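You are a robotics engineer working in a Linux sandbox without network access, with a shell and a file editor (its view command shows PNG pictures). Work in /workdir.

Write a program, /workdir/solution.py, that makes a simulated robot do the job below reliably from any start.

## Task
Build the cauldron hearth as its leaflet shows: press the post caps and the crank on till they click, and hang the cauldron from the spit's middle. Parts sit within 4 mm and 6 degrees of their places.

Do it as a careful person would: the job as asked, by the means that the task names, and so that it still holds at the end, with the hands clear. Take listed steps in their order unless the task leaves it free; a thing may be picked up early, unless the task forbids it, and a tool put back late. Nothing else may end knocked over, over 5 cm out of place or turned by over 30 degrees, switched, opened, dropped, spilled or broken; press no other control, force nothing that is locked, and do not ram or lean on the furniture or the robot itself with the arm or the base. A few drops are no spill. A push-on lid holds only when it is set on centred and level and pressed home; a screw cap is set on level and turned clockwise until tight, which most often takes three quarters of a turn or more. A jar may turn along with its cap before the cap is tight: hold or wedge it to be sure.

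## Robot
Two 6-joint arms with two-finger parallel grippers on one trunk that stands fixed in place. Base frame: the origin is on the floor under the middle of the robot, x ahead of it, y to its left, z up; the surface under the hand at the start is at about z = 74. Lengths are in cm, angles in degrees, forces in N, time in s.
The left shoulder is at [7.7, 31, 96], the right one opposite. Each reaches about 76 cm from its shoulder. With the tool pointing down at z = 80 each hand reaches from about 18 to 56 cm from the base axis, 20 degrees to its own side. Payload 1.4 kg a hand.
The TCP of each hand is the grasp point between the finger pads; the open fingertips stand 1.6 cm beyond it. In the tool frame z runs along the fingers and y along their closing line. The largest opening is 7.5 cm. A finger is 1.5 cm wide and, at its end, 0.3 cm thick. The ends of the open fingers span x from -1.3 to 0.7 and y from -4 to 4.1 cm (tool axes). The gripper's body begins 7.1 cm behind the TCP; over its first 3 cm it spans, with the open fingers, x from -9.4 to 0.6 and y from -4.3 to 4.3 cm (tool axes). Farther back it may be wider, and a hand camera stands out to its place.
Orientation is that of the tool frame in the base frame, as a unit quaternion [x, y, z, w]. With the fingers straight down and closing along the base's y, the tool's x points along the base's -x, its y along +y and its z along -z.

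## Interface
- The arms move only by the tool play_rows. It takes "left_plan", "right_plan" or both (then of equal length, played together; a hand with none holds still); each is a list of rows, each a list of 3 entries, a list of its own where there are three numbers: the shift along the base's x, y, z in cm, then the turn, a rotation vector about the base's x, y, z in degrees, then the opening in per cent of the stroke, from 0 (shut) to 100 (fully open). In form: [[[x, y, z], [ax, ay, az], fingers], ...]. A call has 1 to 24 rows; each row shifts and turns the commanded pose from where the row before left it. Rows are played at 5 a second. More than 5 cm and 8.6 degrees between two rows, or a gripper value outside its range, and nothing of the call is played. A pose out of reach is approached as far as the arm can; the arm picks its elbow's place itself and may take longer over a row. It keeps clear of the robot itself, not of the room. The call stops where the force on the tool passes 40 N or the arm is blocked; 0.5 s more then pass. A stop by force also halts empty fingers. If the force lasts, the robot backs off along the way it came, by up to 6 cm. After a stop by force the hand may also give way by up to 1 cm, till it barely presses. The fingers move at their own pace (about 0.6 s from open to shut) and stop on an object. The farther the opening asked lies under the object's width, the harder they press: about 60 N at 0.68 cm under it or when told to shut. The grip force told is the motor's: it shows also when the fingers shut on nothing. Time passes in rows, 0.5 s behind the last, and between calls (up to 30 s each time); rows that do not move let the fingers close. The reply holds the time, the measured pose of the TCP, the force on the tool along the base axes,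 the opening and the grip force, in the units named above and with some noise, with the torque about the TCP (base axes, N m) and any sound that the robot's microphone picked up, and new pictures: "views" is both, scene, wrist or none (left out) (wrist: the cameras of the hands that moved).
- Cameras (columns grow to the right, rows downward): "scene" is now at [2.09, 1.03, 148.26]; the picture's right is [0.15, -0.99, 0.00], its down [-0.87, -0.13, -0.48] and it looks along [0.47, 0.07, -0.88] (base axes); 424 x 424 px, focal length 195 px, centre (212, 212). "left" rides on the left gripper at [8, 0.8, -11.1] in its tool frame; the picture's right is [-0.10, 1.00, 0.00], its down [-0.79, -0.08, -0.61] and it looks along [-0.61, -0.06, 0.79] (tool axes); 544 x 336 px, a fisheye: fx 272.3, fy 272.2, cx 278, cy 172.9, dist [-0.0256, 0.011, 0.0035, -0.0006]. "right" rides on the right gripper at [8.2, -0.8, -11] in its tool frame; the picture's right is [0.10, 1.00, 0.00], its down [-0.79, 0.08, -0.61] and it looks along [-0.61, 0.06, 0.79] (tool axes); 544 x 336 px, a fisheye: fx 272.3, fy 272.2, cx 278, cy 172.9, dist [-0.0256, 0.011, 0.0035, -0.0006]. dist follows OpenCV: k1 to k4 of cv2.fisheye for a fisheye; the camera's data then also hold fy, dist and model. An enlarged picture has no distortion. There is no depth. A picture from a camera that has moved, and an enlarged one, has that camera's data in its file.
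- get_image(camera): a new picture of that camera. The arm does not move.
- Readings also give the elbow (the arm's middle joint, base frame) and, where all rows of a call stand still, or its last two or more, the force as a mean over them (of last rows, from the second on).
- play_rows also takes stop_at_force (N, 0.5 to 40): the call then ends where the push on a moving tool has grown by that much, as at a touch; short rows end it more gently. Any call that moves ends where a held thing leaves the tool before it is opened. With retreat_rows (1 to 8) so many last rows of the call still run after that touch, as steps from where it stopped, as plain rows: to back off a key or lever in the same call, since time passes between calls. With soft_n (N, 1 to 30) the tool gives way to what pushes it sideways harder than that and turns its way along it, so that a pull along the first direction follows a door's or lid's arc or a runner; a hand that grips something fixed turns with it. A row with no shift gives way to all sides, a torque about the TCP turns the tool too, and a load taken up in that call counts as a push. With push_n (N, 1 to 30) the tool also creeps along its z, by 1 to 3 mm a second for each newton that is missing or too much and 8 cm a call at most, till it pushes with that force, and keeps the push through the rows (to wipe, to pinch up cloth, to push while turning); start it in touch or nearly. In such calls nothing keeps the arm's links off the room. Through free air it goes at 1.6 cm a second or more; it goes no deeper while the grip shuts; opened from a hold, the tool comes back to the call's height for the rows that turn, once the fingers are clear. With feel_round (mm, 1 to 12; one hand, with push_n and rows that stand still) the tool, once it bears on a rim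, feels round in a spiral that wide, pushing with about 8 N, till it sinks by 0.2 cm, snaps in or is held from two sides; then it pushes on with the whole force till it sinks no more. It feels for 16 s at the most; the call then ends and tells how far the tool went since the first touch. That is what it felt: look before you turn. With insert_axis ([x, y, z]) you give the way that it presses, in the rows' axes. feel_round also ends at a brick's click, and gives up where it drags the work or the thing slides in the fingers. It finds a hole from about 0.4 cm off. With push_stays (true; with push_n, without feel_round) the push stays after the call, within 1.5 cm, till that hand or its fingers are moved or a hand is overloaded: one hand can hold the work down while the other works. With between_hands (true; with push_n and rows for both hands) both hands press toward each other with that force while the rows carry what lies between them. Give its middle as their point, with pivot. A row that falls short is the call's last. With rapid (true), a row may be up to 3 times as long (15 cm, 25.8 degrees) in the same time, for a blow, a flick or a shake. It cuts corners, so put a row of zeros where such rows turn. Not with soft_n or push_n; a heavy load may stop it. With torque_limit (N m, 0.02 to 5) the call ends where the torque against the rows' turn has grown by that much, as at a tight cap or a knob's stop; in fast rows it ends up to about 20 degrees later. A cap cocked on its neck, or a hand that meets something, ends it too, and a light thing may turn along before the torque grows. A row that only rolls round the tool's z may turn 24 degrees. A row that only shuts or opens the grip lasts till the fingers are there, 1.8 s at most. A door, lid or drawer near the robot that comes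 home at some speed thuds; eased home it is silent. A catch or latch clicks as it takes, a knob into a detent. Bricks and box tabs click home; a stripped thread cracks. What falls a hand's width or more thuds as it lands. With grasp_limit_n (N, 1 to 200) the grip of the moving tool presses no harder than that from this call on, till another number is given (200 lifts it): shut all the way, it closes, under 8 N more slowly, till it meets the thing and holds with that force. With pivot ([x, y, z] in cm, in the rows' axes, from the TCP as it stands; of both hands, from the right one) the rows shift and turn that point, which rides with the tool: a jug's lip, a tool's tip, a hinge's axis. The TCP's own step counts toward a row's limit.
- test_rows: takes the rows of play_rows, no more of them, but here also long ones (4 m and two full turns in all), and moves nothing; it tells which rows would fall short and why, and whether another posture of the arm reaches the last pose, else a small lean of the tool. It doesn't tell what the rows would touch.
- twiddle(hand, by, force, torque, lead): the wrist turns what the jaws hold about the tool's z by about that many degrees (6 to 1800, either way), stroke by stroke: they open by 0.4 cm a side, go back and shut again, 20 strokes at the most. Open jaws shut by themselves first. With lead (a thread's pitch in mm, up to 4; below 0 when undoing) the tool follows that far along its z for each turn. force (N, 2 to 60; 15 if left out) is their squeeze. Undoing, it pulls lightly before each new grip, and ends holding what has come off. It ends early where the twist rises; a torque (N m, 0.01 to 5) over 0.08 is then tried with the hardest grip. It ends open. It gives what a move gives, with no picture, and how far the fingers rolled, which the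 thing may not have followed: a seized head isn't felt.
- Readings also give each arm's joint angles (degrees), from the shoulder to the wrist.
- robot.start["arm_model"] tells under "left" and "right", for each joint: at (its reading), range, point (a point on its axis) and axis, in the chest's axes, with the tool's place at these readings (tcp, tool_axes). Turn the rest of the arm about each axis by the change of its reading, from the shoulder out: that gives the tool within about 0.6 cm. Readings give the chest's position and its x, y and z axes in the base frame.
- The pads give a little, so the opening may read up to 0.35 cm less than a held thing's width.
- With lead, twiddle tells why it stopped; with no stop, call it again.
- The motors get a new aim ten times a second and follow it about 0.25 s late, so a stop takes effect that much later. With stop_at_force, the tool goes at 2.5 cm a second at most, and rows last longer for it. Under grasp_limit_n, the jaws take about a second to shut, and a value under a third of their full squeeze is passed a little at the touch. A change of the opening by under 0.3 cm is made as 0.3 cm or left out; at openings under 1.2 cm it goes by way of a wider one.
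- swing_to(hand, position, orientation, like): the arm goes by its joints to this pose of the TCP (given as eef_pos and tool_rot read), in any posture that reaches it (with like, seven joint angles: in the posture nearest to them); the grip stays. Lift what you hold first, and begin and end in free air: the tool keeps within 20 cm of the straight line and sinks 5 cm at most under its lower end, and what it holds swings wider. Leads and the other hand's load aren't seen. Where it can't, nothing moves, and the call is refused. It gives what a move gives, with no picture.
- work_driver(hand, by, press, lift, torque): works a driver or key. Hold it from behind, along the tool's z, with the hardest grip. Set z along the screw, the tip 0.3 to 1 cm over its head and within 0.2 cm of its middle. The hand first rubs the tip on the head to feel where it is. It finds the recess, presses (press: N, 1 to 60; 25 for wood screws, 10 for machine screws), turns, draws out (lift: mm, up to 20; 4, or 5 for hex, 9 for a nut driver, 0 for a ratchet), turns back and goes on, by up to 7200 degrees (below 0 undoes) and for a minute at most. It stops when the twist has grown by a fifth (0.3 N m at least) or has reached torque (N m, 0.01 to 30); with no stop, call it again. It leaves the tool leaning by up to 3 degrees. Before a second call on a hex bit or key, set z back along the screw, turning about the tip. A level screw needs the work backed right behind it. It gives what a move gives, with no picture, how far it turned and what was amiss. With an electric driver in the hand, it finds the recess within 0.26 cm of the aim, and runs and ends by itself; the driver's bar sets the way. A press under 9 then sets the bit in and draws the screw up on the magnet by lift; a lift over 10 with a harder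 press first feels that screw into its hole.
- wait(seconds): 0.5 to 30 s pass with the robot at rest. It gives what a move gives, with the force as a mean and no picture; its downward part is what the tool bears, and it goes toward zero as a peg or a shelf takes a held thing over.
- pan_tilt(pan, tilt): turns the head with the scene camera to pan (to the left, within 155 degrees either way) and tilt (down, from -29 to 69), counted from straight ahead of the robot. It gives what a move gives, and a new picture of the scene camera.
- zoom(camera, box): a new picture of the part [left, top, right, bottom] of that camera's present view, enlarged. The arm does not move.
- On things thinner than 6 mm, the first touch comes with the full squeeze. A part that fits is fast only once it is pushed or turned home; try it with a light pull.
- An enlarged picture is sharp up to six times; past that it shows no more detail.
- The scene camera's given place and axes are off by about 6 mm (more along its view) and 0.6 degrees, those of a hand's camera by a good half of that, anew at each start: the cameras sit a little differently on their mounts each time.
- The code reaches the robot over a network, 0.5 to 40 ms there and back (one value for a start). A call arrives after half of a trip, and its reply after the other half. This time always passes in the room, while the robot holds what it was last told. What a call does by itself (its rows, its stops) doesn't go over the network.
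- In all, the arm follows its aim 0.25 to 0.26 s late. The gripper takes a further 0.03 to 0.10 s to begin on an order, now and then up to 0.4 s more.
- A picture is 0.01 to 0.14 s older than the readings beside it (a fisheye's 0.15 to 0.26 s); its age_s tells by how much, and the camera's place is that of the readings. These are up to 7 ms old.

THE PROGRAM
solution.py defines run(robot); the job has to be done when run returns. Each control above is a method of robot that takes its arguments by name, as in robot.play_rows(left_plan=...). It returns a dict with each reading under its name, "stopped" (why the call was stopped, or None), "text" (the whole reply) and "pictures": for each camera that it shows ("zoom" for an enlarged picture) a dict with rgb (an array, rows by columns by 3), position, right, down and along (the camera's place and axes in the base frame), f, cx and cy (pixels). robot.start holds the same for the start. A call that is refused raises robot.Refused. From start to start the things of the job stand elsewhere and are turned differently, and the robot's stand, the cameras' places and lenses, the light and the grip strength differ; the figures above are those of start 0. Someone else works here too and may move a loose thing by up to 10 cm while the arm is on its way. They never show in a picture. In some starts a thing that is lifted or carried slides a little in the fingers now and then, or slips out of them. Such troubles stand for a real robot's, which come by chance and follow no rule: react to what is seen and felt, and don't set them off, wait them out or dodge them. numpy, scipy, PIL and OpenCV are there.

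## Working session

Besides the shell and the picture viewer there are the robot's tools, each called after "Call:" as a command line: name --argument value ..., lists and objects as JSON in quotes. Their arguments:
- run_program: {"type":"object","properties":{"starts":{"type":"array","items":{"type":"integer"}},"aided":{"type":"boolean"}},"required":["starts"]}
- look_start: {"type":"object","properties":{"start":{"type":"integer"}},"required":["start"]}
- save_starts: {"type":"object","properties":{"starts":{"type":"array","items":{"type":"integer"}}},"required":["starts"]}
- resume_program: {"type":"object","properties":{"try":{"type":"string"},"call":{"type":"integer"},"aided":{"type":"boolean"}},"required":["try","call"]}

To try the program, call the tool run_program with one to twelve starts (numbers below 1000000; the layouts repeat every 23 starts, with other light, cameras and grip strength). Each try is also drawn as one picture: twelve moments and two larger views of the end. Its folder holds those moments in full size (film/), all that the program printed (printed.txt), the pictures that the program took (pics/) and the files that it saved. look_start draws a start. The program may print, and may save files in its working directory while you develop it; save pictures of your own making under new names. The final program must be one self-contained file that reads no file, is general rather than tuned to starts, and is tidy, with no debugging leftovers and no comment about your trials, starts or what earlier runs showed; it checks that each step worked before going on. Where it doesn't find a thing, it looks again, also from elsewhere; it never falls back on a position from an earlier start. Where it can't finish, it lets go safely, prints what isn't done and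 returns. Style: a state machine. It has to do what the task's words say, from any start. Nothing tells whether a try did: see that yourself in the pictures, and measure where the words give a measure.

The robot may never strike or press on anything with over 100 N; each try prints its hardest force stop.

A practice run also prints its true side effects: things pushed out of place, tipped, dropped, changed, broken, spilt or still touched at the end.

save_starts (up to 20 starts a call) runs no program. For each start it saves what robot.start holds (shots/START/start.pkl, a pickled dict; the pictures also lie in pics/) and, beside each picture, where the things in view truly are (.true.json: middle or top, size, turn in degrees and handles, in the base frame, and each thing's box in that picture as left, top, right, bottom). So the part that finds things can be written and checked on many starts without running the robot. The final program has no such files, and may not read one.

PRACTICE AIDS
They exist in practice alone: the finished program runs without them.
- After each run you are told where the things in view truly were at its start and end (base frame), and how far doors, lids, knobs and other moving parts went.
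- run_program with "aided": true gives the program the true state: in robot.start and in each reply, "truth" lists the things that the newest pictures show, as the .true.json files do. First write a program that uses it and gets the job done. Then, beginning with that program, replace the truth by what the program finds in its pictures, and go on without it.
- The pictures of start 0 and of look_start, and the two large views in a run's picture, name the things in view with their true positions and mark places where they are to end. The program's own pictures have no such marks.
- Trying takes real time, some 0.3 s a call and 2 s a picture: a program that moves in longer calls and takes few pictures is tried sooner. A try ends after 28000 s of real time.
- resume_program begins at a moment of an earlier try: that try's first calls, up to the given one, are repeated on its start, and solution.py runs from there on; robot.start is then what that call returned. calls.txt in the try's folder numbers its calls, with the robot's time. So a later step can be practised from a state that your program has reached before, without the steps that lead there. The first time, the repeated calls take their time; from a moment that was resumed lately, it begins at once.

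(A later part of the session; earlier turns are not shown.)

View /workdir/runs/049_start162/film.png

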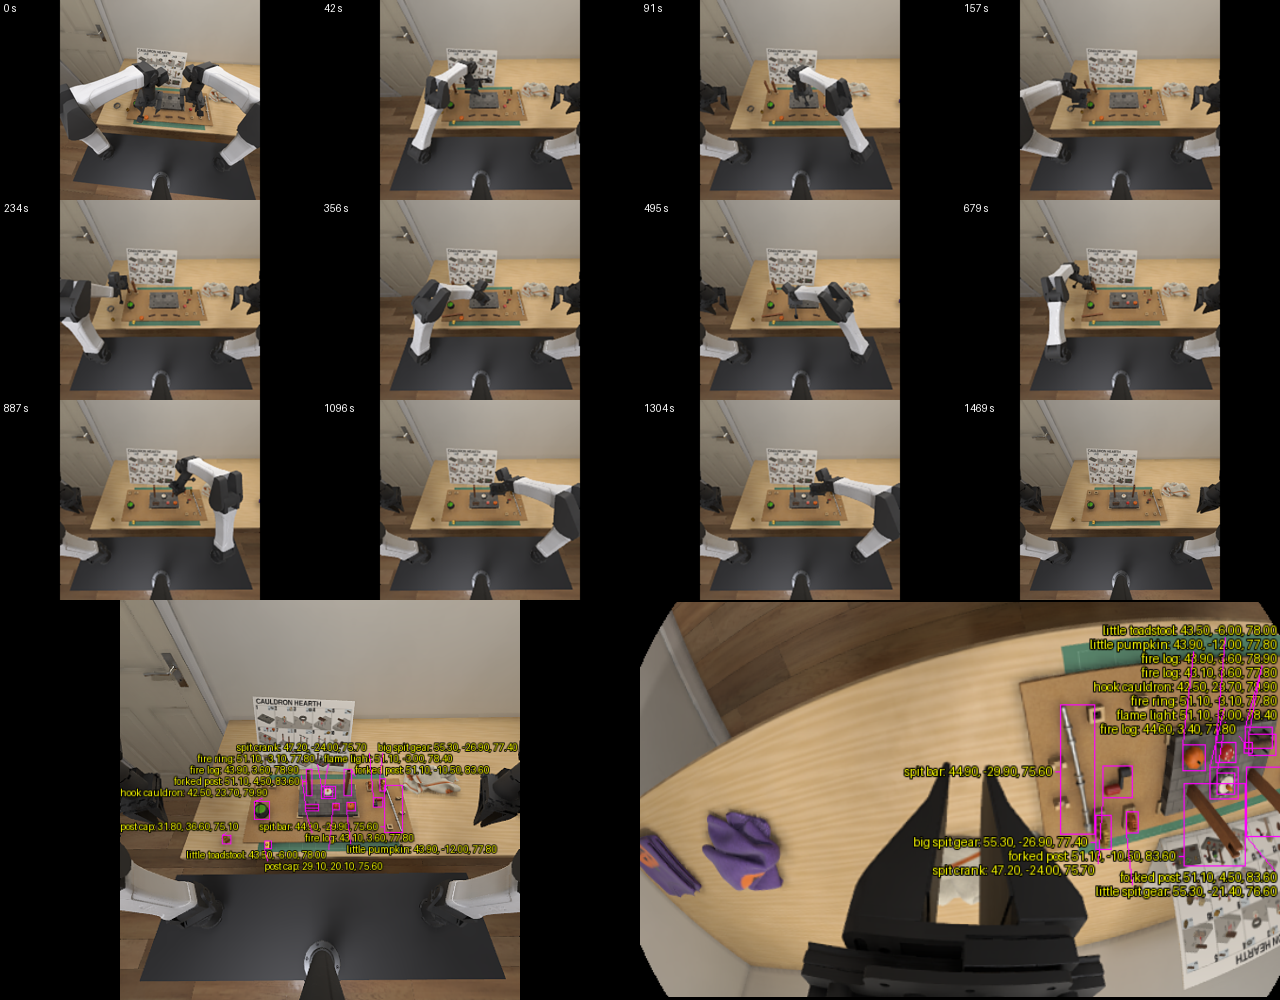

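```bash
cd /workdir && cat src/50_space.py src/55_grips.py src/68_plan.py
```

```text
# ---------------------------------------------------------------- keeping clear

# The robot's base and chest, each as the x and z that it reaches to.
BODY, SHOULDER_RADIUS = ((16.5, 86.0), (7.0, 100.0)), 7.0
SPHERE = directions(20)


def ball_dots(centres, radii):
    return (centres[:, None] + radii[:, None, None] * SPHERE).reshape(-1, 3)


def body_distance(chain, points):
    x, y, z = np.moveaxis(points - chain.foot, -1, 0)
    distance = np.linalg.norm([x, y, np.maximum(z, 0)], axis=0) - SHOULDER_RADIUS
    for corner in BODY:
        distance = np.minimum(distance, np.linalg.norm(np.maximum(points[..., ::2] - corner, 0), axis=-1))
    return distance


def off_body(chain, q, opening):
    """How far the robot, by its own readings, has the hand and the wrist from its body in a stack of postures."""
    links, sizes = arm_balls(chain, q)
    centres = np.concatenate([hand_centres(chain.forward(q), opening), links[:, :-3]], 1)
    return (body_distance(chain, centres) - np.r_[BALLS[:, 3], sizes[:-3]]).min(1)


def clearance(tree, centres, radii, limit):
    """How far the nearest ball of each row keeps from the tree's points, up to a limit."""
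    room = np.full(len(centres), limit, float)
    for group in (radii < 0.8, radii >= 0.8):
        if group.any() and len(centres):
            distance = tree.query(centres[:, group], distance_upper_bound=limit + radii[group].max())[0]
            room = np.minimum(room, (distance - radii[group]).min(1))
    return room


class Space:
    """The room that the table, the things on it, the robot's body and the other arm leave to one arm.

    A plan keeps a reserve of room and reach, which a lenient space gives up."""

    def __init__(self, arm, but=(), alone=False, floor=0.0, lenient=False, also=()):
        self.arm, self.world, self.floor, self.lenient = arm, arm.world, floor, lenient
        dots = [carry(b.T, b.shape.dots) for b in [*arm.world.things(), *also] if b not in but and b is not arm.held]
        self.tree = cKDTree(np.vstack(dots if alone else dots + [arm.other.dots()]))

    def rooms(self, T, q, opening, limit, load=None):
        """How far the hand, the forearm and a load (points in the tool frame) keep from the ground,
        and how far from the things, in a stack of postures."""
        links, sizes = arm_balls(self.arm.chain, q)
        centres, radii = np.concatenate([hand_centres(T, opening), links], 1), np.r_[BALLS[:, 3], sizes]
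        if load is not None:
            centres, radii = np.concatenate([centres, carry(T, load)], 1), np.r_[radii, np.full(len(load), 0.1)]
        ground, things = (centres[..., 2] - self.world.level(centres) - radii).min(1), np.zeros(len(T))
        things[ground > -0.4] = clearance(self.tree, centres[ground > -0.4], radii, limit)
        return np.minimum([ground - self.floor, things], limit)

    def cost(self, T, opening, need, load=None):
        """What speaks against each of a stack of hand poses; infinite if out of reach or tighter than need."""
        q = self.arm.calibration.posture(T)
        spare = leeway(q)
        least_spare, least_room, least_off = (0.5, -0.25, 0.1) if self.lenient else (4, 0, 0.6)
        live = spare > least_spare
        opening = np.broadcast_to(opening, len(T))
        live[live] = off_body(self.arm.chain, q[live], opening[live]) > least_off
        room = self.rooms(T[live], q[live], opening[live], need + 1.2, load).min(0) - need
        cost = np.full(len(T), np.inf)
        cost[live] = 4 * np.exp(-np.maximum(room, 0) / 0.3) + 4 * np.exp(-spare[live] / 7)
        cost[live] += np.where(room < least_room, np.inf, 0)
        return cost

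    def screened(self, eyes, point, skip):
        """Whether something stands in the line from each eye to a point, its last few centimetres aside."""
        to = eyes - point
        steps = np.linspace(skip, np.linalg.norm(to, axis=1), 16).T
        lines = point + unit(to)[:, None] * steps[..., None]
        return (clearance(self.tree, lines, np.zeros(16), 0.9) < 0.8) | (body_distance(self.arm.chain, lines).min(1) < 1.5)

    def route(self, goal, margin):
        """Postures, one for each row, that lead from the present one to the goal; None if there are none."""
        arm, calibration, rng = self.arm, self.arm.calibration, self.world.rng
        load, opening = arm.load(), arm.width
        ends = np.array([arm.q, goal])
        places = calibration.truth(ends)
        tight = self.rooms(places, ends, opening, margin, load)[:, None]
        least_off = min(off_body(arm.chain, ends, opening).min() - 0.1, 0.5)

        def spare(q):
            T = calibration.truth(q)
            away = np.linalg.norm(T[:, None, :3, 3] - places[:, :3, 3], axis=2)
            rooms = self.rooms(T, q, opening, margin + 1.5, load)
            needs = np.minimum((tight - 0.1 - 0.2 * np.abs(tight) + 0.15 * away).min(2), margin)
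            return np.minimum((rooms - needs).min(0), off_body(arm.chain, q, opening) - least_off), rooms.min(0), T

        def leg(a, b):
            return np.linspace(a, b, int(np.abs(b - a).max() / 1.2) + 3)

        nodes = ends
        if spare(leg(*ends))[0].min() < 0:
            T = calibration.truth(np.linspace(*ends, 5))
            moves = [(back, up, pull) for back in (0, 3, 7) for up in (0, 4, 9, 16, 23) for pull in (0, 8)]
            vias = [shift(-pull, 0, up) @ U @ shift(0, 0, -back) for U in T for back, up, pull in moves]
            vias += [nudge(vias[i], rng.normal(0, (5, 5, 4, 0.4, 0.4, 0.4))) for i in rng.integers(len(vias), size=60)]
            q = calibration.posture(np.array(vias))
            q = q[leeway(q) > 1]
            q = q[np.abs(q[:, None] - ends).max(2).min(1) > 1]
            nodes = np.vstack([ends, q[spare(q)[0] > 0.2]])
        marks = np.c_[nodes / 4, calibration.truth(nodes)[:, :3, 3]]
        length, tried = np.linalg.norm(marks[:, None] - marks, axis=2) + 2, set()
        while len(tried) < 500:
            before = dijkstra(length, indices=1, return_predecessors=True)[1]
            if before[0] < 0:
                return None
            path = [0]
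            while path[-1] != 1:
                path.append(before[path[-1]])
            for a, b in zip(path, path[1:]):
                if (a, b) not in tried:
                    tried.add((a, b))
                    if spare(leg(nodes[a], nodes[b]))[0].min() < 0:
                        length[a, b] = length[b, a] = 0
                        length[[a, b]] *= 1.02
                        length[:, [a, b]] *= 1.02
                        break
            else:
                return np.vstack([self.pace(q, *spare(q)[1:]) for q in map(leg, nodes[path], nodes[path[1:]])])
        return None

    @staticmethod
    def pace(q, room, T):
        """Thin a straight leg out to rows, the shorter the less room there is; it ends with a row at rest."""
        shifts = np.linalg.norm(np.diff(T[:, :3, 3], axis=0), axis=1)
        turns = np.degrees(Rotation.from_matrix(T[1:, :3, :3] @ T[:-1, :3, :3].swapaxes(1, 2)).magnitude())
        turns = np.maximum(turns, np.abs(np.diff(q, axis=0)).max(1))
        time = np.r_[0, np.cumsum(np.maximum(shifts, turns / 2) / np.clip(room[1:], 1.0, 3.2))]
        at = np.interp(np.linspace(0, time[-1], int(time[-1]) + 2), time, np.linspace(0, 1, len(q)))
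        return q[0] + np.outer(np.r_[at[1:], 1], q[-1] - q[0])


# ---------------------------------------------------------------- choosing grips

# How much wider than a part the fingers stand to take it and to let it go.
TAKE_SLACK, LEAVE_SLACK = 1.4, 0.7
RESCUE_COST, PASSING_COST, SET_DOWN_COST = 7.0, 10.0, 22.0


class Grips:
    """Ways to hold a part: for each the tool's pose in the part's frame, once for every twin of the part."""

    def __init__(self, kind, poses, widths, drawbacks):
        self.kind, self.widths, self.drawbacks = kind, widths, drawbacks
        self.poses = pose(kind.twins) @ poses[:, None]
        self.tree = cKDTree(kind.shape.dots)
        self.stand_offs = np.full(len(poses), 3.0)
        near = np.arange(len(poses))
        while len(near):
            T = poses[near] @ pose(p=np.outer(self.stand_offs[near], -EZ))
            near = near[np.minimum(self.room(T, widths[near] + TAKE_SLACK), self.room(T, widths[near] / 2)) < 1.2]
            self.stand_offs[near] += 1.5

    def room(self, T, opening):
        return clearance(self.tree, hand_centres(T, opening), BALLS[:, 3], 1.3)

    def workable(self):
        """Those in which the hand meets the part with its pads only, and can be drawn off it."""
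        keep = np.flatnonzero(self.stand_offs < 11)
        for back in (0, 0.7, 1.5, 3, 5):
            keep = keep[self.room(self.poses[keep, 0] @ shift(0, 0, -back), self.widths[keep] + 0.5) > 0.15]
        return Grips(self.kind, self.poses[keep, 0], self.widths[keep], self.drawbacks[keep])

    @cached_property
    def lay_costs(self):
        """What speaks against each grip for laying the part down: the hand has to come from above and clear the ground."""
        ups, poses = self.kind.ups.T, self.poses[:, 0]
        lowest = (hand_centres(poses, self.widths + LEAVE_SLACK) @ ups - BALLS[:, 3:4]).min(1)
        height = lowest - (self.kind.shape.points @ ups).min(0)
        steep = -poses[:, :3, 2] @ ups
        return np.where((height > 0.06) & (steep > 0.7), 5 * (1 - steep), np.inf).min(1)

    def costs(self, space, course, slack, watch=None):
        """What speaks against each grip on a part that rests at the first pose of a course and is carried along it.

        watch is a point that the camera should see well, the way that the part goes there, and the part's pose."""
        count = self.poses.shape[1]
        poses = self.poses.reshape(-1, 4, 4)
        widths, stand_offs = np.repeat(self.widths, count), np.repeat(self.stand_offs, count)
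        stages = [(course[0], 0, slack, 0.05), (course[0], 1, slack, 0.7), (course[0], 0.5, slack, 0.2),
                  (course[0], 0.2, slack, 0.1)] + [(T, 0, 0, 0.05) for T in course]
        cost, live = np.zeros(len(poses)), np.arange(len(poses))
        for T, back, extra, need in stages:
            hands = T @ poses[live] @ pose(p=np.outer(back * stand_offs[live], -EZ))
            cost[live] = np.maximum(cost[live], space.cost(hands, widths[live] + extra, need))
            live = live[np.isfinite(cost[live])]
        if watch is not None and len(live):
            point, way, T = watch
            cameras = T @ poses[live] @ space.arm.calibration.mount
            x, y, z = carry(inverse(cameras), point).T
            slant = np.degrees(np.arccos(unit(point - cameras[:, :3, 3]) @ way))
            cost[live] += np.minimum(((slant - 52) / 20) ** 2, 4) + np.linalg.norm([x, y, z], axis=0) / 8
            cost[live] += 6 * ((np.abs(y) > 0.52 * z) | (np.abs(x) > z))
            cost[live] += 3 * space.screened(cameras[:, :3, 3], point, 3.0)
        return cost.reshape(-1, count)

    def hand(self, k, twin=0):
        """Points on the hand that has this grip, in the part's frame."""
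        return ball_dots(hand_centres(self.poses[k, twin][None], self.widths[k] + LEAVE_SLACK)[0], BALLS[:, 3])


def sample(costs, n):
    """Up to n of the choices with a finite cost: all of the cheapest, ever fewer of the dearer ones."""
    order = np.argsort(costs)[:np.isfinite(costs).sum()]
    return order[np.unique(np.geomspace(1, len(order), n).astype(int)) - 1] if len(order) else order


class Handover:
    """The best way to pass a part from one hand to the other in the air; its cost is infinite if there is none.

    Each side comes as an arm, its grips, and what each of them costs before or after the passing."""

    def __init__(self, giver, gives, give_costs, taker, takes, take_costs):
        self.cost, self.giver, self.taker, self.takes = np.inf, giver, taker, takes
        self.give = self.offer = self.take = None
        rng, pairs = giver.world.rng, []
        best_gives, best_takes = sample(give_costs, 60), sample(take_costs, 60)
        if not len(best_gives) or not len(best_takes):
            return
        twins = np.arange(0, takes.poses.shape[1], 1 + takes.kind.round)
        b, twin = (m.ravel() for m in np.meshgrid(best_takes, twins))
        for a in best_gives:
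            tree, room = cKDTree(gives.hand(a)), np.full(len(b), 1.2)
            away = gives.poses[a, 0, :3, 2]
            for back, gone, slack in ((0, 0, TAKE_SLACK), (0, 0, 0), (1.5, 0, TAKE_SLACK), (4, 0, TAKE_SLACK),
                                      (0, 1.5, 0), (0, 4, 0)):
                live = room > 0.3
                T = shift(gone * away) @ takes.poses[b[live], twin[live]] @ shift(0, 0, -back)
                centres = hand_centres(T, takes.widths[b[live]] + slack)
                room[live] = np.minimum(room[live], clearance(tree, centres, BALLS[:, 3], 1.2))
            cost = give_costs[a] + take_costs[b] + 10 * np.exp(-np.abs(room) / 0.4)
            pairs += [(cost[i], a, b[i], twin[i]) for i in np.flatnonzero(room > 0.3)]
        spaces = [Space(arm, alone=True) for arm in (giver, taker)]
        offers = pose(np.array([aim(giver.side * rng.uniform(-130, 30), rng.uniform(-10, 100), rng.uniform(-70, 70))
                                for _ in range(2500)]), rng.uniform((28, -12, 88), (44, 12, 106), (2500, 3)))
        offer_costs = spaces[0].cost(offers, STROKE, 3.0) + spaces[0].cost(offers @ shift(0, 0, -6), STROKE, 2.0)
        offers, offer_costs = offers[np.isfinite(offer_costs)], offer_costs[np.isfinite(offer_costs)]
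        for cost, a, k, twin in sorted(pairs)[:400]:
            if cost + 1 > self.cost:
                break
            parts = offers @ inverse(gives.poses[a, 0])
            grasps = parts @ takes.poses[k, twin]
            ease = offer_costs + 4 * np.exp(-leeway(taker.chain.inverse(grasps)) / 7)
            ease += 2 * (1 - parts[:, 2, 2]) * takes.kind.stands
            for i in np.argsort(ease)[:4]:
                if ease[i] < 8 and cost + ease[i] < self.cost:
                    ease[i] += self.crowding(spaces[1], offers[i], grasps[i], parts[i], takes.stand_offs[k])
                    if cost + ease[i] < self.cost:
                        self.cost, self.give, self.offer, self.take = cost + ease[i], a, offers[i], (k, twin)

    def crowding(self, space, offer, grasp, part, stand_off):
        """What speaks against the taker's pose, given the table and the giver's arm."""
        shape = self.takes.kind.shape
        hands = np.array([grasp, grasp @ shift(0, 0, -stand_off - 1)])
        cost = space.cost(hands, STROKE, 2.5, carry(inverse(grasp) @ part, shape.dots[::20])).max()
        if np.isinf(cost):
            return cost
        (ours, sizes), (theirs, _) = (arm_balls(arm.chain, arm.calibration.posture(T[None]))
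                                      for arm, T in ((self.taker, grasp), (self.giver, offer)))
        for links, other_links, T in ((ours, theirs, offer), (theirs, ours, grasp)):
            tree = cKDTree(ball_dots(np.r_[other_links[0], hand_centres(T[None], STROKE)[0]], np.r_[sizes, BALLS[:, 3]]))
            cost += np.inf if clearance(tree, links, sizes, 3.0)[0] < 2.5 else 0
        return cost


# ---------------------------------------------------------------- plans

def pick_costs(arm, part, lenient=False, but=(), also=()):
    """What speaks against each grip and twin for lifting a part from where it lies."""
    grips, lift = part.kind.grips, [shift(0, 0, h) @ part.T for h in (0, 1.5, 3)]
    space = Space(arm, [part, *but], alone=True, lenient=lenient, also=also)
    return 2 * grips.costs(space, lift, TAKE_SLACK) + grips.drawbacks[:, None]


def plan_pick(arms, part, seat, barred, lenient):
    """The arm, the grip and its twin with which a part is best taken to its seat; None if there are none.

    On its way the part may be passed to the other hand, or set down and taken anew.
    barred are the hand poses that have been tried in vain."""
    grips, picks, places, plans = part.kind.grips, {}, {}, []
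    for arm in arms:
        picks[arm] = pick_costs(arm, part, lenient)
        if seat.has_entered(part):
            picks[arm] += 3 * seat.strain(arm, part.T @ grips.poses)
        for T in barred:
            picks[arm] += 6 * (np.abs(part.T @ grips.poses - T).max((2, 3)) < 0.6)
        places[arm] = seat.costs(grips, Space(arm, [part], alone=True, lenient=lenient))[0]
    anew = min(cost.min() for cost in places.values()) + SET_DOWN_COST * (1 + len(barred)) + grips.lay_costs
    for arm in arms:
        total = picks[arm].min(1) + np.minimum(places[arm], anew)
        plans.append((total.min(), arm, total.argmin()))
    for arm in arms:
        if picks[arm].min() + places[arm.other].min() + PASSING_COST < min(plan[0] for plan in plans):
            passing = Handover(arm, grips, picks[arm].min(1), arm.other, grips, places[arm.other] + grips.drawbacks)
            plans.append((passing.cost + PASSING_COST, arm, passing.give))
    cost, arm, k = min(plans, key=lambda plan: plan[0])
    return (arm, k, picks[arm][k].argmin()) if np.isfinite(cost) else None


def cheapest(costs):
    """Of the costs that each arm has for each grip and twin: the least, and that arm, grip and twin."""
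    arm = min(costs, key=lambda arm: costs[arm].min())
    return costs[arm].min(), (arm, *np.unravel_index(costs[arm].argmin(), costs[arm].shape))


def plan_removal(arms, part, lenient=False):
    """The cost of taking a part up to lay it elsewhere, and the arm, grip and twin for that."""
    return cheapest({arm: pick_costs(arm, part, lenient) + part.kind.grips.lay_costs[:, None] for arm in arms})


def plan_clearing(arms, part):
    """A loose part that keeps the hands from another one, and the arm, grip and twin to take it away with; or None."""
    tree, plans = cKDTree(carry(part.T, part.shape.dots)), [(np.inf, None)]
    for other in arms[0].world.parts:
        distance = tree.query(carry(other.T, other.shape.dots))[0].min()
        if other.found and other is not part and not other.seat and distance < 25:
            afterward = min(pick_costs(arm, part, but=[other]).min() for arm in arms)
            cost, plan = plan_removal(arms, other)
            plans.append((cost + min(afterward, SET_DOWN_COST + distance if distance < 8 else np.inf), (other, *plan)))
    return min(plans, key=lambda plan: plan[0])[1]


def plan_rescue(arms, seats):
    """A loose part that the hearth would shut in before its turn, and the arm, grip and twin to move it with; or None."""
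    for part in arms[0].world.parts:
        if part.found and not part.seat:
            built = next(seat for seat in seats if seat.kind is part.kind and not seat.part).yet_to_come()
            later = min(pick_costs(arm, part, True, also=built).min() for arm in arms)
            if later > RESCUE_COST:
                cost, plan = plan_removal(arms, part, True)
                if cost + RESCUE_COST < later:
                    return part, *plan
    return None


def plan_set_down(arm, seat, waiting):
    """The pose in which a hand best lays its part on the board, to be taken to a seat later; None if there is none.

    It leaves room for taking the waiting parts. One that is held badly is moved and turned as little as may be."""
    part, world, rng = arm.held, arm.world, arm.world.rng
    kind, held, now, space = part.kind, part.local, part.T[:3, :3], Space(arm, alone=True)
    levelled = turn_onto(now @ kind.ups[(kind.ups @ now[2]).argmax()], EZ) @ now
    R = [turn(EZ, rng.uniform(0, 360)) @ turn_onto(up, EZ) for up in rng.choice(kind.ups, 10000)]
    R = np.array(R + [turn(EZ, rng.normal(0, 30)) @ U for U in (levelled, levelled, now) * 1000])
    spots = carry(world.slab.T, rng.uniform((-15, -30, 0), (9, 30, 0), (len(R), 3)))
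    poses = pose(R, world.drop(kind, R, spots - R @ kind.shape.centre)[0])
    dots = carry(poses, kind.shape.dots[::len(kind.shape.dots) // 40])
    x, y, _ = np.moveaxis(carry(inverse(world.slab.T), dots), -1, 0)
    inside = np.min([np.minimum(v - low, high - v) for v, (low, high) in zip((x, y), BOARD_EDGES)], (0, 2))
    room = clearance(space.tree, dots, np.zeros(dots.shape[1]), 6.0)
    free = (inside > 1) & (room > 1.2) & (world.level(dots).max(1) < SLAB_TOP + BOARD_Z + 0.1)
    poses, hands = poses[free], poses[free] @ inverse(held)
    fall = np.maximum(-arm.aloft(hands), 0)
    hands[:, 2, 3] += fall
    cost = space.cost(hands, arm.width + LEAVE_SLACK, -0.1) - 0.5 * room[free] + 20 * fall * (1 + fall)
    cost += 2 * (carry(poses, kind.shape.centre)[:, 2] - SLAB_TOP)
    cost += 40 * ((poses[:, 2, :3] @ kind.ups.T).max(1) < 0.999) + 10 * kind.stands * (poses[:, 2, 2] < 0.9)
    cost += (0.2 if arm.holds_well() else 3) * np.array([np.dot(gap(T, arm.hand.T), (0.1, 0.02)) for T in hands])
    cost += space.cost(hands @ shift(0, 0, -arm.grip[1]), arm.width + LEAVE_SLACK, 0.7)
    for other in waiting:
        cost -= 0.2 * np.minimum(np.linalg.norm(poses[:, :3, 3] - other.middle, axis=1), 25)
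    choice = sample(cost, 24)
    places = {a: seat.costs(kind.grips, Space(a, [part], alone=True, lenient=True))[0] for a in (arm, arm.other)}
    arm.held = None
    for i in choice:
        part.T = poses[i]
        later = [(pick_costs(a, part, also=seat.yet_to_come()).min(1) + place).min() for a, place in places.items()]
        cost[i] += min(PASSING_COST + 20, *later)
        for other in waiting:
            cost[i] += min(SET_DOWN_COST, *(pick_costs(a, other).min() for a in places))
    arm.held, part.local = part, held
    return hands[choice[cost[choice].argmin()]] if len(choice) else None
```

```bash
cd /workdir && cat src/65_seats.py src/30_kit.py
```

```text
# ---------------------------------------------------------------- where the parts belong

FIRM_PUSH, HARDEST_PUSH = 17, 28


class Seat:
    """A part's place in the model.

    The part comes in along way (in its own axes). Its tip meets the opening when it has depth left to go;
    it is carried there from stand_off short of its place and pushed in with push newtons. turns are the
    angles about its own z at which it may be put on, each with its drawback. lows are the sides that may
    lead when it has to enter leaning. The seat yields by give before it resists. play is how far the part can
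    shift (cm) and turn (degrees) in its place."""

    def __init__(self, kind, base, local, depth, stand_off, way=-EZ, tip=(0, 0, 0), push=3.0, clicks=False,
                 turns=((0, 0.0),), lows=(), give=0.0, play=((0.1, 0.1, 0.03), (0.5, 0.5, 1))):
        self.kind, self.base, self.local, self.part = kind, base, local, None
        self.turns, self.turn, self.lows = turns, 0, np.reshape(lows, (-1, 3))
        self.depth, self.stand_off, self.push, self.clicks = depth, stand_off, push, clicks
        self.entry = depth - min(0.45, 0.55 * depth)
        self.local_way, self.tip = np.array(way, float), np.array(tip, float)
        self.give, self.play, self.clicked = give, play, False
        self.setbacks = self.presses = self.adjustments = 0
        self.earlier = []

    @property
    def bases(self):
        """The parts that it rests on."""
        return [self.base.part] if isinstance(self.base, Seat) else []

    @property
    def T(self):
        if not isinstance(self.base, Seat):
            return self.base.T @ self.local
        nominal = self.base.T
        return (self.base.kind.nearest(self.base.part.T, nominal) if self.base.part else nominal) @ self.turned()

    def yet_to_come(self):
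        """The parts that aren't on yet but will be by this seat's turn."""
        return [Frame(seat.T, shape=seat.kind.shape) for seat in self.earlier if not seat.part]

    def turned(self):
        return self.local @ pose(turn(EZ, self.turn))

    @property
    def way(self):
        return self.T[:3, :3] @ self.local_way

    def short(self, distance):
        return shift(-distance * self.way) @ self.T

    def course(self):
        """The part's poses from its place outward."""
        return [self.short(d) for d in (0, self.depth, self.stand_off)]

    def watch(self):
        T = self.course()[-2]
        return carry(T, self.tip), self.way, T

    def miss(self, part):
        """How far (cm) a part's tip lies short of its place and beside it, and by how many degrees it is turned."""
        T = self.kind.nearest(part.T, self.T)
        off = carry(self.T, self.tip) - carry(T, self.tip)
        return off @ self.way, np.linalg.norm(np.cross(off, self.way)), gap(T, self.T)[1]

    def has_entered(self, part, slack=0.0):
        short, beside, _ = self.miss(part)
        return short < self.entry + slack and beside < 0.35 and abs(part.T[:3, 2] @ self.T[:3, 2]) > 0.98

    def holds(self, part, slack=0.3):
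        short, beside, turned = self.miss(part)
        return np.hypot(max(short, 0), beside) < slack and turned < 17 * slack

    def awry(self, part):
        """How far a part that is on still needs adjusting, as a share of what will pass."""
        return 0.0

    def way_out(self, part):
        """The poses by which a part gets clear, if it is in the seat or at its opening."""
        short, beside, _ = self.miss(part)
        if short < self.depth + 1 and beside < 1:
            return [shift(-(1.5 + max(self.depth - short, 0)) * self.way) @ part.T]
        return []

    def guesses(self, part):
        """The poses that a part may have come to once it was let go here."""
        return [part.T, self.kind.nearest(self.T, part.T)]

    def rest(self, part):
        """Keep the estimate of a seated part within the play that it has there."""
        T, (cm, degrees) = self.kind.nearest(self.T, part.T), self.play
        axes, limit = self.T[:3, :3], np.array([cm, np.radians(degrees)])
        part.T = nudge(T, (np.clip(twist(part.T, T).reshape(2, 3) @ axes, -limit, limit) @ axes.T).ravel())
        part.doubt = spread(np.minimum(cm, 0.3), np.minimum(degrees, 5), part.parent.T[:3, :3].T @ axes)

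    def strain(self, arm, hands):
        """What speaks against each of some hand poses for pressing a part till it clicks."""
        if not self.clicks:
            return 0.0
        strength = arm.chain.strength(arm.calibration.posture(hands), self.T[:3, 3], self.way)
        return 30 * np.maximum(np.nan_to_num(FIRM_PUSH / strength) - 0.7, 0) ** 2

    def costs(self, grips, space):
        """For each grip the least that speaks against it here, and the turn and the twin that go with that."""
        costs, finger_first = [], np.abs(grips.poses[..., :3, 1] @ self.local_way) > 0.9
        for self.turn, drawback in self.turns:
            drawback += self.strain(space.arm, self.T @ grips.poses) + np.where(finger_first, np.inf, 0)
            costs.append(grips.costs(space, self.course(), LEAVE_SLACK, self.watch()) + drawback)
        best = np.hstack(costs).argmin(1)
        return np.hstack(costs).min(1), np.array(self.turns)[best // costs[0].shape[1], 0], best % costs[0].shape[1]


class LogSeat(Seat):
    """A log may roll between the pins till the second lies beside it; the third goes on both."""

    def __init__(self, kind, slab, pile):
        z, depth = (1.91, 0.5) if len(pile) == 2 else (0.7, 1.9)
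        super().__init__(kind, slab, pose(ALONG_Y, (*WOODPILE, z)), depth, 5.5 - z, way=EY, push=1.0)
        self.pile, self.below, self.entry = pile, pile[:], max(self.entry, 0.9)

    @property
    def bases(self):
        return [seat.part for seat in self.below]

    @property
    def T(self):
        first = self.pile[0].part
        x = -0.71 if first and first.local[0, 3] < WOODPILE[0] else 0.71
        return self.base.T @ shift((x, -x, 0)[len(self.below)], 0, 0) @ self.local

    def guesses(self, part):
        return super().guesses(part) if self.below else [self.base.T @ shift(x, 0, 0) @ self.local for x in (0.7, 0, -0.7)]

    def holds(self, part, slack=0.3):
        x, y, z = np.abs(part.local[:3, 3] - carry(inverse(self.base.T), self.T[:3, 3]))
        roll, skew = (0.1, 0) if self.below else (1.4, 15)
        return x < slack + roll and y < 0.85 and z < slack and self.miss(part)[2] < 17 * slack + skew

    def awry(self, part):
        return max(abs(log.local[1, 3] - WOODPILE[1]) for log in [part, *self.bases]) / 0.2

    def rest(self, part):
        alone = not self.below and not self.pile[1].part
        self.play = (1.5 if alone else 0.1, 0.05, 1.0), (1, 20 if alone else 2, 1)
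        super().rest(part)


class PostSeat(Seat):
    """A post that is jolted may jam in its socket at a slant, in degrees toward the leaflet."""

    def __init__(self, kind, slab, socket):
        super().__init__(kind, slab, shift(*socket, -HOLE_DEPTH), HOLE_DEPTH, 5.0, lows=rectangle(0.54, 0.72, 0),
                         play=((0.03, 0.03, 0.02), (0.3, 0.2, 1)))
        self.slant = 0.0

    @property
    def T(self):
        return super().T @ pose(turn(EY, self.slant))


class SpitSeat(Seat):
    """The spit lies in the forks as the posts happen to lean."""

    def __init__(self, kind, slab, posts):
        super().__init__(kind, slab, pose(ALONG_Y, (RECESS[0], 0, SPIT_HEIGHT)), 1.4, 4.0, way=EY,
                         play=((0.05, 0.03, 0.3), (0.2, 0.4, 1)))
        self.posts = posts

    @property
    def bases(self):
        return [seat.part for seat in self.posts]

    @property
    def T(self):
        nominal = self.base.T @ self.local
        if not all(self.bases):
            return nominal
        left, right = (carry(post.T, (0, 0, SPIT_HEIGHT + HOLE_DEPTH)) for post in self.bases)
        return pose(turn_onto(nominal[:3, 2], left - right) @ nominal[:3, :3], (left + right) / 2)


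class CrankSeat(Seat):
    """The right hand puts the crank on, turned as it suits, while the left holds the spit by its knob."""

    def __init__(self, *args, **more):
        super().__init__(*args, **more)
        self.entry = 0.62

    def costs(self, grips, space):
        cost, turns, twins = super().costs(grips, space)
        return cost + (np.inf if space.arm.side > 0 else 0), turns, twins

    def guesses(self, part):
        return [part.T @ pose(R) for R in spins(15)]

    def holds(self, part, slack=0.3):
        """Whether it is on, whichever way it points."""
        short, beside, _ = self.miss(part)
        return np.hypot(max(short, 0), beside) < slack and angle(part.T[:3, 2], self.way) < 17 * slack

    def awry(self, part):
        return gap(part.T, self.T)[1] / 3.5

    def arc(self, part, share):
        """The crank's poses while it is turned for a share of the way till it hangs down."""
        R = self.T[:3, :3].T @ part.T[:3, :3]
        degrees = np.degrees(np.arctan2(R[1, 0], R[0, 0]))
        return [self.T @ pose(turn(EZ, degrees * (1 - k))) for k in np.linspace(0, share, 7)]


class HookSeat(Seat):
    """The cauldron, held by its hook, is let down beside the spit and drawn up to it."""

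    # From the seat outward: the x and z of the spit's axis in the cauldron's frame.
    COURSE = ((0.0, 8.25), (0.3, 7.95), (0.9, 7.6), (2.2, 7.6), (4.4, 7.6), (4.4, 4.5), (4.4, -2.0))

    @property
    def T(self):
        """Halfway between the spit's middle and the hearth's, as the spit has play along its axis."""
        T = super().T
        return T @ shift(0, carry(inverse(T), self.base.T[:3, 3])[1] / 2, 0)

    def course(self):
        return [self.T @ shift(-x, 0, HOOK_HEIGHT - z) for x, z in self.COURSE]

    def way_out(self, part):
        course = self.course()
        distances = [self.kind.apart(T, part.T) for T in course]
        return course[max(np.argmin(distances), 1):] if min(distances) < 2.5 else []

    def watch(self):
        return carry(self.T, self.tip), self.way, self.course()[2]


def make_seats(world):
    """The seats in the order of the leaflet's steps."""
    kinds, slab = world.kinds, world.slab

    def on_slab(name, place, z, depth, stand_off, **more):
        return Seat(kinds[name], slab, shift(*place, z), depth, stand_off, **more)

    def on_spit(sort, name, z, depth, **more):
        return sort(kinds[name], spit, pose(turn(EZ, 90), (0, 0, z)), depth, depth + 2.5, way=EZ, **more)

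    logs = []
    for _ in range(3):
        logs.append(LogSeat(kinds["log"], slab, logs))
    rim = circle(0.3, 0, 8)
    posts = [PostSeat(kinds["post"], slab, socket) for socket in SOCKETS]
    spit = SpitSeat(kinds["spit"], slab, posts)
    gear = dict(tip=(0, 0, 0.39), push=1.5, give=0.9, play=((0.04, 0.04, 0.3), (2, 2, 1)))
    hook = inverse(pose(ALONG_Y)) @ pose(turn(EZ, 180), (0, 0, -HOOK_HEIGHT))
    seats = [on_slab("flame", RECESS, -RECESS_DEPTH, RECESS_DEPTH, 4.5),
             on_slab("ring", RECESS, 0, 2.0 - RECESS_DEPTH, 5.5),
             *logs,
             on_slab("toadstool", TOADSTOOL_HOLE, -HOLE_DEPTH, HOLE_DEPTH, 4.5, lows=rim),
             on_slab("pumpkin", PUMPKIN_HOLE, -HOLE_DEPTH, HOLE_DEPTH, 4.5, lows=rim),
             *posts, spit,
             *[Seat(kinds["cap"], post, shift(0, 0, POST_LENGTH - CAP_DEPTH), CAP_DEPTH, 3.5, clicks=True)
               for post in posts],
             on_spit(Seat, "big gear", -9.23, 2.76, **gear),
             on_spit(Seat, "little gear", -10.03, 1.96, **gear),
             on_spit(CrankSeat, "crank", -10.45, 1.15, push=2.5, clicks=True, play=((0.03, 0.03, 0.1), (0.5, 0.5, 5)),
                     turns=[(a, abs(a) / 45) for a in (0, 45, -45, 90, -90, 135, -135)]),
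             HookSeat(kinds["cauldron"], spit, hook, 1.0, 4.0, tip=(0, 0, HOOK_HEIGHT))]
    for i, seat in enumerate(seats):
        seat.earlier = seats[:i]
    return seats
# ---------------------------------------------------------------- the kit

# Heights below the slab's top, and the lower edge of the forks above it.
BOARD_Z, TABLE_Z, HOLE_DEPTH, RECESS_DEPTH = -2.2, -3.1, 1.6, 0.6
POST_LENGTH, FORK_DEPTH, CAP_DEPTH = 16.2, 2.0, 0.92
SPIT_HEIGHT, HOOK_HEIGHT = 13.0, 9.2
RECESS, TOADSTOOL_HOLE, PUMPKIN_HOLE = (2.8, 0.0), (-4.8, -3.0), (-4.4, -9.0)
SOCKETS, WOODPILE = ((2.8, 7.5), (2.8, -7.5)), (-4.4, 6.55)
BOARD_EDGES, TABLE_FRONT = ((-18, 12), (-33, 33)), -23.3
ALONG_Y = turn(EX, -90)
# How far along the pads a part may be held, and the drawback of each.
PADS = ((0.4, 0.0), (0.9, 0.4), (1.25, 2.0))


def slab_shape():
    marks = mark(circle(1.88, 0, 12, RECESS))
    for hole in (TOADSTOOL_HOLE, PUMPKIN_HOLE):
        marks += mark(circle(0.54, 0, 12, hole))
    for socket in SOCKETS:
        marks += mark(rectangle(2.06, 1.26, 0, socket))
    holes = [(RECESS, 2.1), (TOADSTOOL_HOLE, 0.8), (PUMPKIN_HOLE, 0.8)] + [(s, 1.4) for s in SOCKETS]
    joints = [((x, y, 0), (x, y + 1, 0)) for x in (4.44, 2.22, 0, -2.22, -6.58) for y in np.arange(-11.5, 11)]
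    rows = (7.5, 6.6, 4.4, 2.2, 0, -2.2, -4.4, -6.6, -7.5)
    for i, (far, near) in enumerate(zip(rows, rows[1:])):
        joints += [((far - 0.2, y, 0), (near + 0.2, y, 0)) for y in np.arange(-9 - 1.5 * (i % 2), 11, 3)]
    for joint in joints:
        if all(np.hypot(p[0] - x, p[1] - y) > r for p in joint for (x, y), r in holes):
            marks += mark(joint, kind=JOINT, closed=False)
    pins = [rod((x, y, 0), (x, y, 2.4), 0.2, "black", 8) for x in (-2.78, -6.02) for y in (8.25, 4.85)]
    return Shape([box((-7.5, 7.5), (-12, 12), (BOARD_Z, 0), "slab")] + pins, marks)


def holder_shapes():
    """The stands and cradles on the board, and the brackets round the slab."""
    blocks = [(7.8, 30, 3.2, 2.4, 1.5), (7.8, 24.2, 2.4, 3.2, 1.5), (7, -18.4, 4.7, 1.9, 1.0),
              (7, -23.9, 6.2, 1.9, 1.0), (-13.3, -17.5, 2.1, 2.1, 1.2), (-12.8, -24, 2.1, 2.1, 1.2),
              (0.4, -30, 1.0, 2.0, 1.7), (-6.6, -30, 1.0, 2.0, 1.7)]
    blocks += [(7 * i, 11.5 * j, 2.4, 2.4, 1.0) for i in (1, -1) for j in (1, -1)]
    return [Shape([prism(rectangle(a, b, 0, (x, y)), (BOARD_Z, BOARD_Z + h), "holder")]) for x, y, a, b, h in blocks]


def bevelled(x, y, z, bevel, colour, centre=(0, 0)):
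    """A block whose upper edges are chamfered."""
    layers = [(x, y, z[0]), (x, y, z[1] - bevel), (x - 2 * bevel, y - 2 * bevel, z[1])]
    return Solid(np.vstack([rectangle(*layer, centre) for layer in layers]), colour)


def flame_shape():
    return Shape([lathe([(1.7, 0), (1.785, 0.085), (1.785, 1.83), (1.635, 1.98)], "white", n=32),
                  lathe([(0.28, 1.98), (0.47, 2.53), (0.28, 3.3), (0, 3.8)], "orange", n=12)])


def ring_shape():
    profile = [(0.63, 0), (1, 0.44), (1, 1.08), (0.6, 1.36)]
    stone = np.vstack([circle(r, z, 12) for r, z in profile]) * (0.5, 0.62, 1) + (2.42, 0, 0)
    base = band([(r, z) for r in (1.92, 2.58) for z in (0, 0.67)], "grey")
    return Shape([Solid(stone @ R.T, "grey") for R in spins(30)] + base)


def log_shape():
    return Shape([lathe([(0.6, -2.7), (0.7, -2.6), (0.7, 2.6), (0.6, 2.7)], "bark")])


def toadstool_shape():
    return Shape([lathe([(0.5, 0), (0.5, 3.55)], "white"),
                  lathe([(1.36, 3.55), (1.36, 3.94), (1.07, 4.55), (0.51, 4.91), (0, 4.96)], "red")])


def pumpkin_shape():
    profile = [(0, 1.75), (1.23, 1.75), (1.41, 1.93), (1.695, 2.43), (1.685, 3.28), (1.335, 3.86), (0.92, 3.95), (0, 3.95)]
    swell = np.array([[0.9], [0.97], [1], [0.97], [0.9]])
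    lobe = np.vstack([circle(r, 0, 32)[:5] * swell + z * EZ for r, z in profile])
    return Shape([lathe([(0.5, 0), (0.5, 1.75)], "holder"), lathe([(0.21, 3.95), (0.21, 4.69)], "black", n=8)]
                 + [Solid(lobe @ R.T, "orange") for R in spins(45)])


def post_shape():
    fork = (POST_LENGTH - FORK_DEPTH, POST_LENGTH)
    prongs = [bevelled(0.55, 1.2, fork, 0.13, "wood", (x, 0)) for x in (0.725, -0.725)]
    return Shape([box((-1, 1), (-0.6, 0.6), (0, fork[0]), "wood")] + prongs)


def cap_shape():
    return Shape([bevelled(2.8, 2.0, (0, 1.34), 0.19, "brass"), ball(0.44, 0.44, (0, 0, 1.8), "brass")],
                 mark(rectangle(2.04, 1.24, 0), -EZ))


def spit_shape():
    """z runs from the middle toward the knob."""
    collars = [(6.42, 0.62, 0.36, 0.25), (-6.42, 0.62, 0.36, 0.25), (0.7, 0.68, 0.31, 0.11),
               (-0.7, 0.68, 0.31, 0.11), (-8.55, 0.62, 0.27, 0.13)]
    solids = [lathe([(0.28, -11.6), (0.4, -11.45), (0.4, 8.8)], "steel", n=16),
              lathe([(0.4, 8.8), (0.8, 9.12), (0.8, 10.31), (0.5, 10.62)], "steel")]
    return Shape(solids + [lathe([(0.4, z - foot), (r, z - top), (r, z + top), (0.4, z + foot)], "steel", n=16)
                           for z, r, foot, top in collars])


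def gear_shape(tip, teeth, colour):
    """The hub and the toothed rim; the spokes are left out."""
    faces, root, window = (-0.395, 0.395), tip - 0.25, tip - 0.74
    tooth = [(root - 0.03, -0.18), (root - 0.03, 0.18), (tip, -0.075), (tip, 0.075)]
    solids = band([(r, z) for r in (window, root) for z in faces], colour, teeth)
    solids += [lathe([(0.75, z) for z in faces], colour, n=20)]
    solids += [prism(tooth, faces, colour, pose(turn(EZ, 360 * (i + 0.5) / teeth))) for i in range(teeth)]
    return Shape(solids, [m for z in faces for m in mark(circle(0.44, z, 16), np.sign(z) * EZ)])


def crank_shape():
    """z leaves the socket's mouth, x runs along the arm."""
    handle = [(0.58, -4.0), (0.79, -3.8), (0.79, -1.73), (0.62, -1.58)]
    return Shape([lathe([(0.8, -1.58), (0.8, 0)], "black"), box((0, 2.92), (-0.47, 0.47), (-1.58, -1.1), "black"),
                  lathe(handle, "red", shift(2.82, 0, 0))], mark(circle(0.42, 0, 16)))


def cauldron_shape():
    """The bail spans y, the hook opens toward x."""
    belly = [(1.77, 0), (2.3, 0.5), (2.73, 1.27), (2.82, 2.1), (2.65, 3.01), (2.19, 3.93)]
    rim = [(2.05, 3.93), (2.19, 3.93), (2.49, 4.26), (2.49, 4.49), (2.05, 4.49)]
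    half = [(2.6, 4.19), (2.26, 5.49), (1.31, 6.45), (0, 6.8)]
    hook = [(0, 6.8), (-0.71, 7.88), (-0.73, 9.06), (-0.55, 9.57), (-0.11, 9.82), (0.38, 9.72), (0.65, 9.35), (0.88, 8.71)]
    lines = [[(0, side * y, z) for y, z in half] for side in (1, -1)] + [[(x, 0, z) for x, z in hook]]
    wires = [rod(a, b, 0.2, "black", 8) for line in lines for a, b in zip(line, line[1:])]
    return Shape([lathe(belly, "black"), lathe([(2.05, 3.93), (2.05, 4.16)], "brew")] + band(rim, "black") + wires,
                 mark(circle(2.02, 4.17)))


def spins(step, axis=EZ):
    return [turn(axis, a) for a in np.arange(0, 360, step)]


class Kind:
    """One sort of part.

    keys are the colours to look for; twins are the turns that leave it looking the same; rests are the
    directions that point up when it lies still; pinches are (point, closing line, width, drawback);
    phases are the turns about z that only its finer features tell apart, and flip is a half turn of that sort."""

    def __init__(self, name, shape, keys, twins, rests, pinches, phases=(), flip=None):
        self.name, self.shape, self.keys, self.phases, self.flip = name, shape, keys.split(), phases, flip
        self.twins = np.array(twins)
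        self.round = len(twins) > 2
        self.rests = unit(rests)
        self.ups = np.concatenate([self.rests @ R.T for R in self.twins])
        self.stands = self.rests[0, 2] > 0.9 and self.twins[:, 2, 2].min() > 0
        self.skin = Skin(shape)
        self.height = np.ptp(shape.points @ self.rests.T, axis=0).max()
        self.pinches = pinches

    @cached_property
    def grips(self):
        return self.grips_at(self.pinches)

    def grips_at(self, pinches):
        rolls = pose(np.array(spins(10, EY)))
        grips = [(pose(turn_onto(EY, line), point) @ roll @ shift(0, 0, -pad), width, drawback + shallow)
                 for point, line, width, drawback in pinches for pad, shallow in PADS for roll in rolls]
        return Grips(self, *map(np.array, zip(*grips))).workable()

    def spun(self, T):
        """Pose T, and for a round part the turns of it that its finer features may call for."""
        return [T] + [T @ pose(turn(EZ, a)) for a in self.phases if self.round]

    def way_up(self, R):
        """Which of the rests each of these turns is nearest to."""
        return (R[:, 2] @ self.ups.T).argmax(1) % len(self.rests)

    def nearest(self, T, like):
        """The twin of pose T that is turned most like another pose."""
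        R = T[:3, :3] @ self.twins
        R = R[(R * like[:3, :3]).sum((1, 2)).argmax()]
        return pose(turn_onto(like[:3, 2], R[:, 2]) @ like[:3, :3] if self.round else R, T[:3, 3])

    def apart(self, A, B):
        """How far (cm) two poses differ, once twins are allowed for."""
        marks = self.shape.centre + self.shape.radius / 2 * np.vstack([np.eye(3), -np.eye(3)])
        return float(np.linalg.norm(carry(self.nearest(B, A), marks) - carry(A, marks), axis=1).max())


def make_kinds():
    whirl, half_turns, alone = spins(15), spins(180), [np.eye(3)]
    both_ways = whirl + [turn(EX, 180) @ R for R in whirl]
    sides = [EX, -EX, EY, -EY]

    def across(z, width, drawback=0.0, lines=(EY,), x=0.0):
        return [((x, 0, z), line, width, drawback) for line in lines]

    def end_for_end(z):
        return pose(turn(EX, 180), 2 * z * EZ)

    def gear(name, tip, teeth, colour):
        width = 2 * tip - 0.16
        return Kind(name, gear_shape(tip, teeth, colour), colour, both_ways, [EZ, EY],
                    across(0, width) + across(0.4, width, 0.5) + across(0, 0.79, 1, [EZ], tip - 0.7),
                    np.arange(1, 4) * 90 / teeth)

    all_round = [R @ EY for R in spins(30)]
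    kinds = [
        Kind("flame", flame_shape(), "white", whirl, [EZ, EX, (1, 0, -0.97)],
             across(1.2, 3.55) + across(1.5, 3.55, 0.5) + across(2.95, 0.9, 4)),
        Kind("ring", ring_shape(), "grey", whirl, [EZ, -EZ],
             across(0.7, 5.75) + across(0.95, 5.75, 0.5) + across(0.75, 1.0, 4, [EX], 2.43), (8, 15, 22)),
        Kind("log", log_shape(), "bark", both_ways, [EX], across(0, 5.4, 0, [EZ]) + across(0, 1.4)),
        Kind("toadstool", toadstool_shape(), "red", whirl, [EZ, (1, 0, 0.24)],
             across(3.72, 2.72) + across(2.6, 1.0, 1.5)),
        Kind("pumpkin", pumpkin_shape(), "orange", whirl, [EZ, (1, 0, 0.5), EX, (1, 0, -0.6), (1, 0, -1.35)],
             across(2.95, 3.35) + across(0.7, 1.0, 2), (11, 22, 34)),
        Kind("post", post_shape(), "wood", half_turns, sides,
             [p for z in np.arange(4, 14.1, 2) for p in across(z, 1.2, z / 3 - 1) + across(z, 2.0, z / 3 - 1, [EX])],
             flip=end_for_end(POST_LENGTH / 2)),
        Kind("spit", spit_shape(), "steel", whirl, [(1, 0, -0.01)],
             [p for z in (-3.6, -2.2, 2.2, 3.6) for p in across(z, 0.8, abs(z - 1.5) / 4)], flip=end_for_end(-0.5)),
        Kind("cap", cap_shape(), "brass", half_turns,
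             [EZ] + sides + [(0, 1, -0.68), (0, -1, -0.68), (1, 0, -1.05), (-1, 0, -1.05)],
             across(0.7, 2.8, 0, [EX]) + across(0.7, 2.0) + across(1.0, 2.0, 0.5) + across(1.0, 2.8, 0.5, [EX])
             + across(1.85, 0.86, 6, all_round[:6]), flip=end_for_end(0.65)),
        gear("big gear", 2.595, 28, "brass"),
        gear("little gear", 1.795, 20, "copper"),
        Kind("crank", crank_shape(), "red", alone, [EY, -EY, (0.7, 0, 1), (0.4, 0, -1)],
             across(-0.55, 1.6, 0, all_round) + across(-2.8, 1.6, 1, all_round, 2.82)),
        Kind("cauldron", cauldron_shape(), "brew black", alone,
             [EZ, (1, 0, -0.3), (-1, 0, -0.3), (0, 1, -0.36), (0, -1, -0.36)],
             across(2.1, 5.62, 0, all_round) + across(4.35, 4.96, 1, all_round)
             + [p for x, z in ((-0.66, 9.32), (-0.55, 9.57), (-0.33, 9.7)) for p in across(z, 0.38, 0, (EY, -EY), x)],
             range(20, 360, 20), pose(turn(EZ, 180)))]
    return {kind.name: kind for kind in kinds}
```

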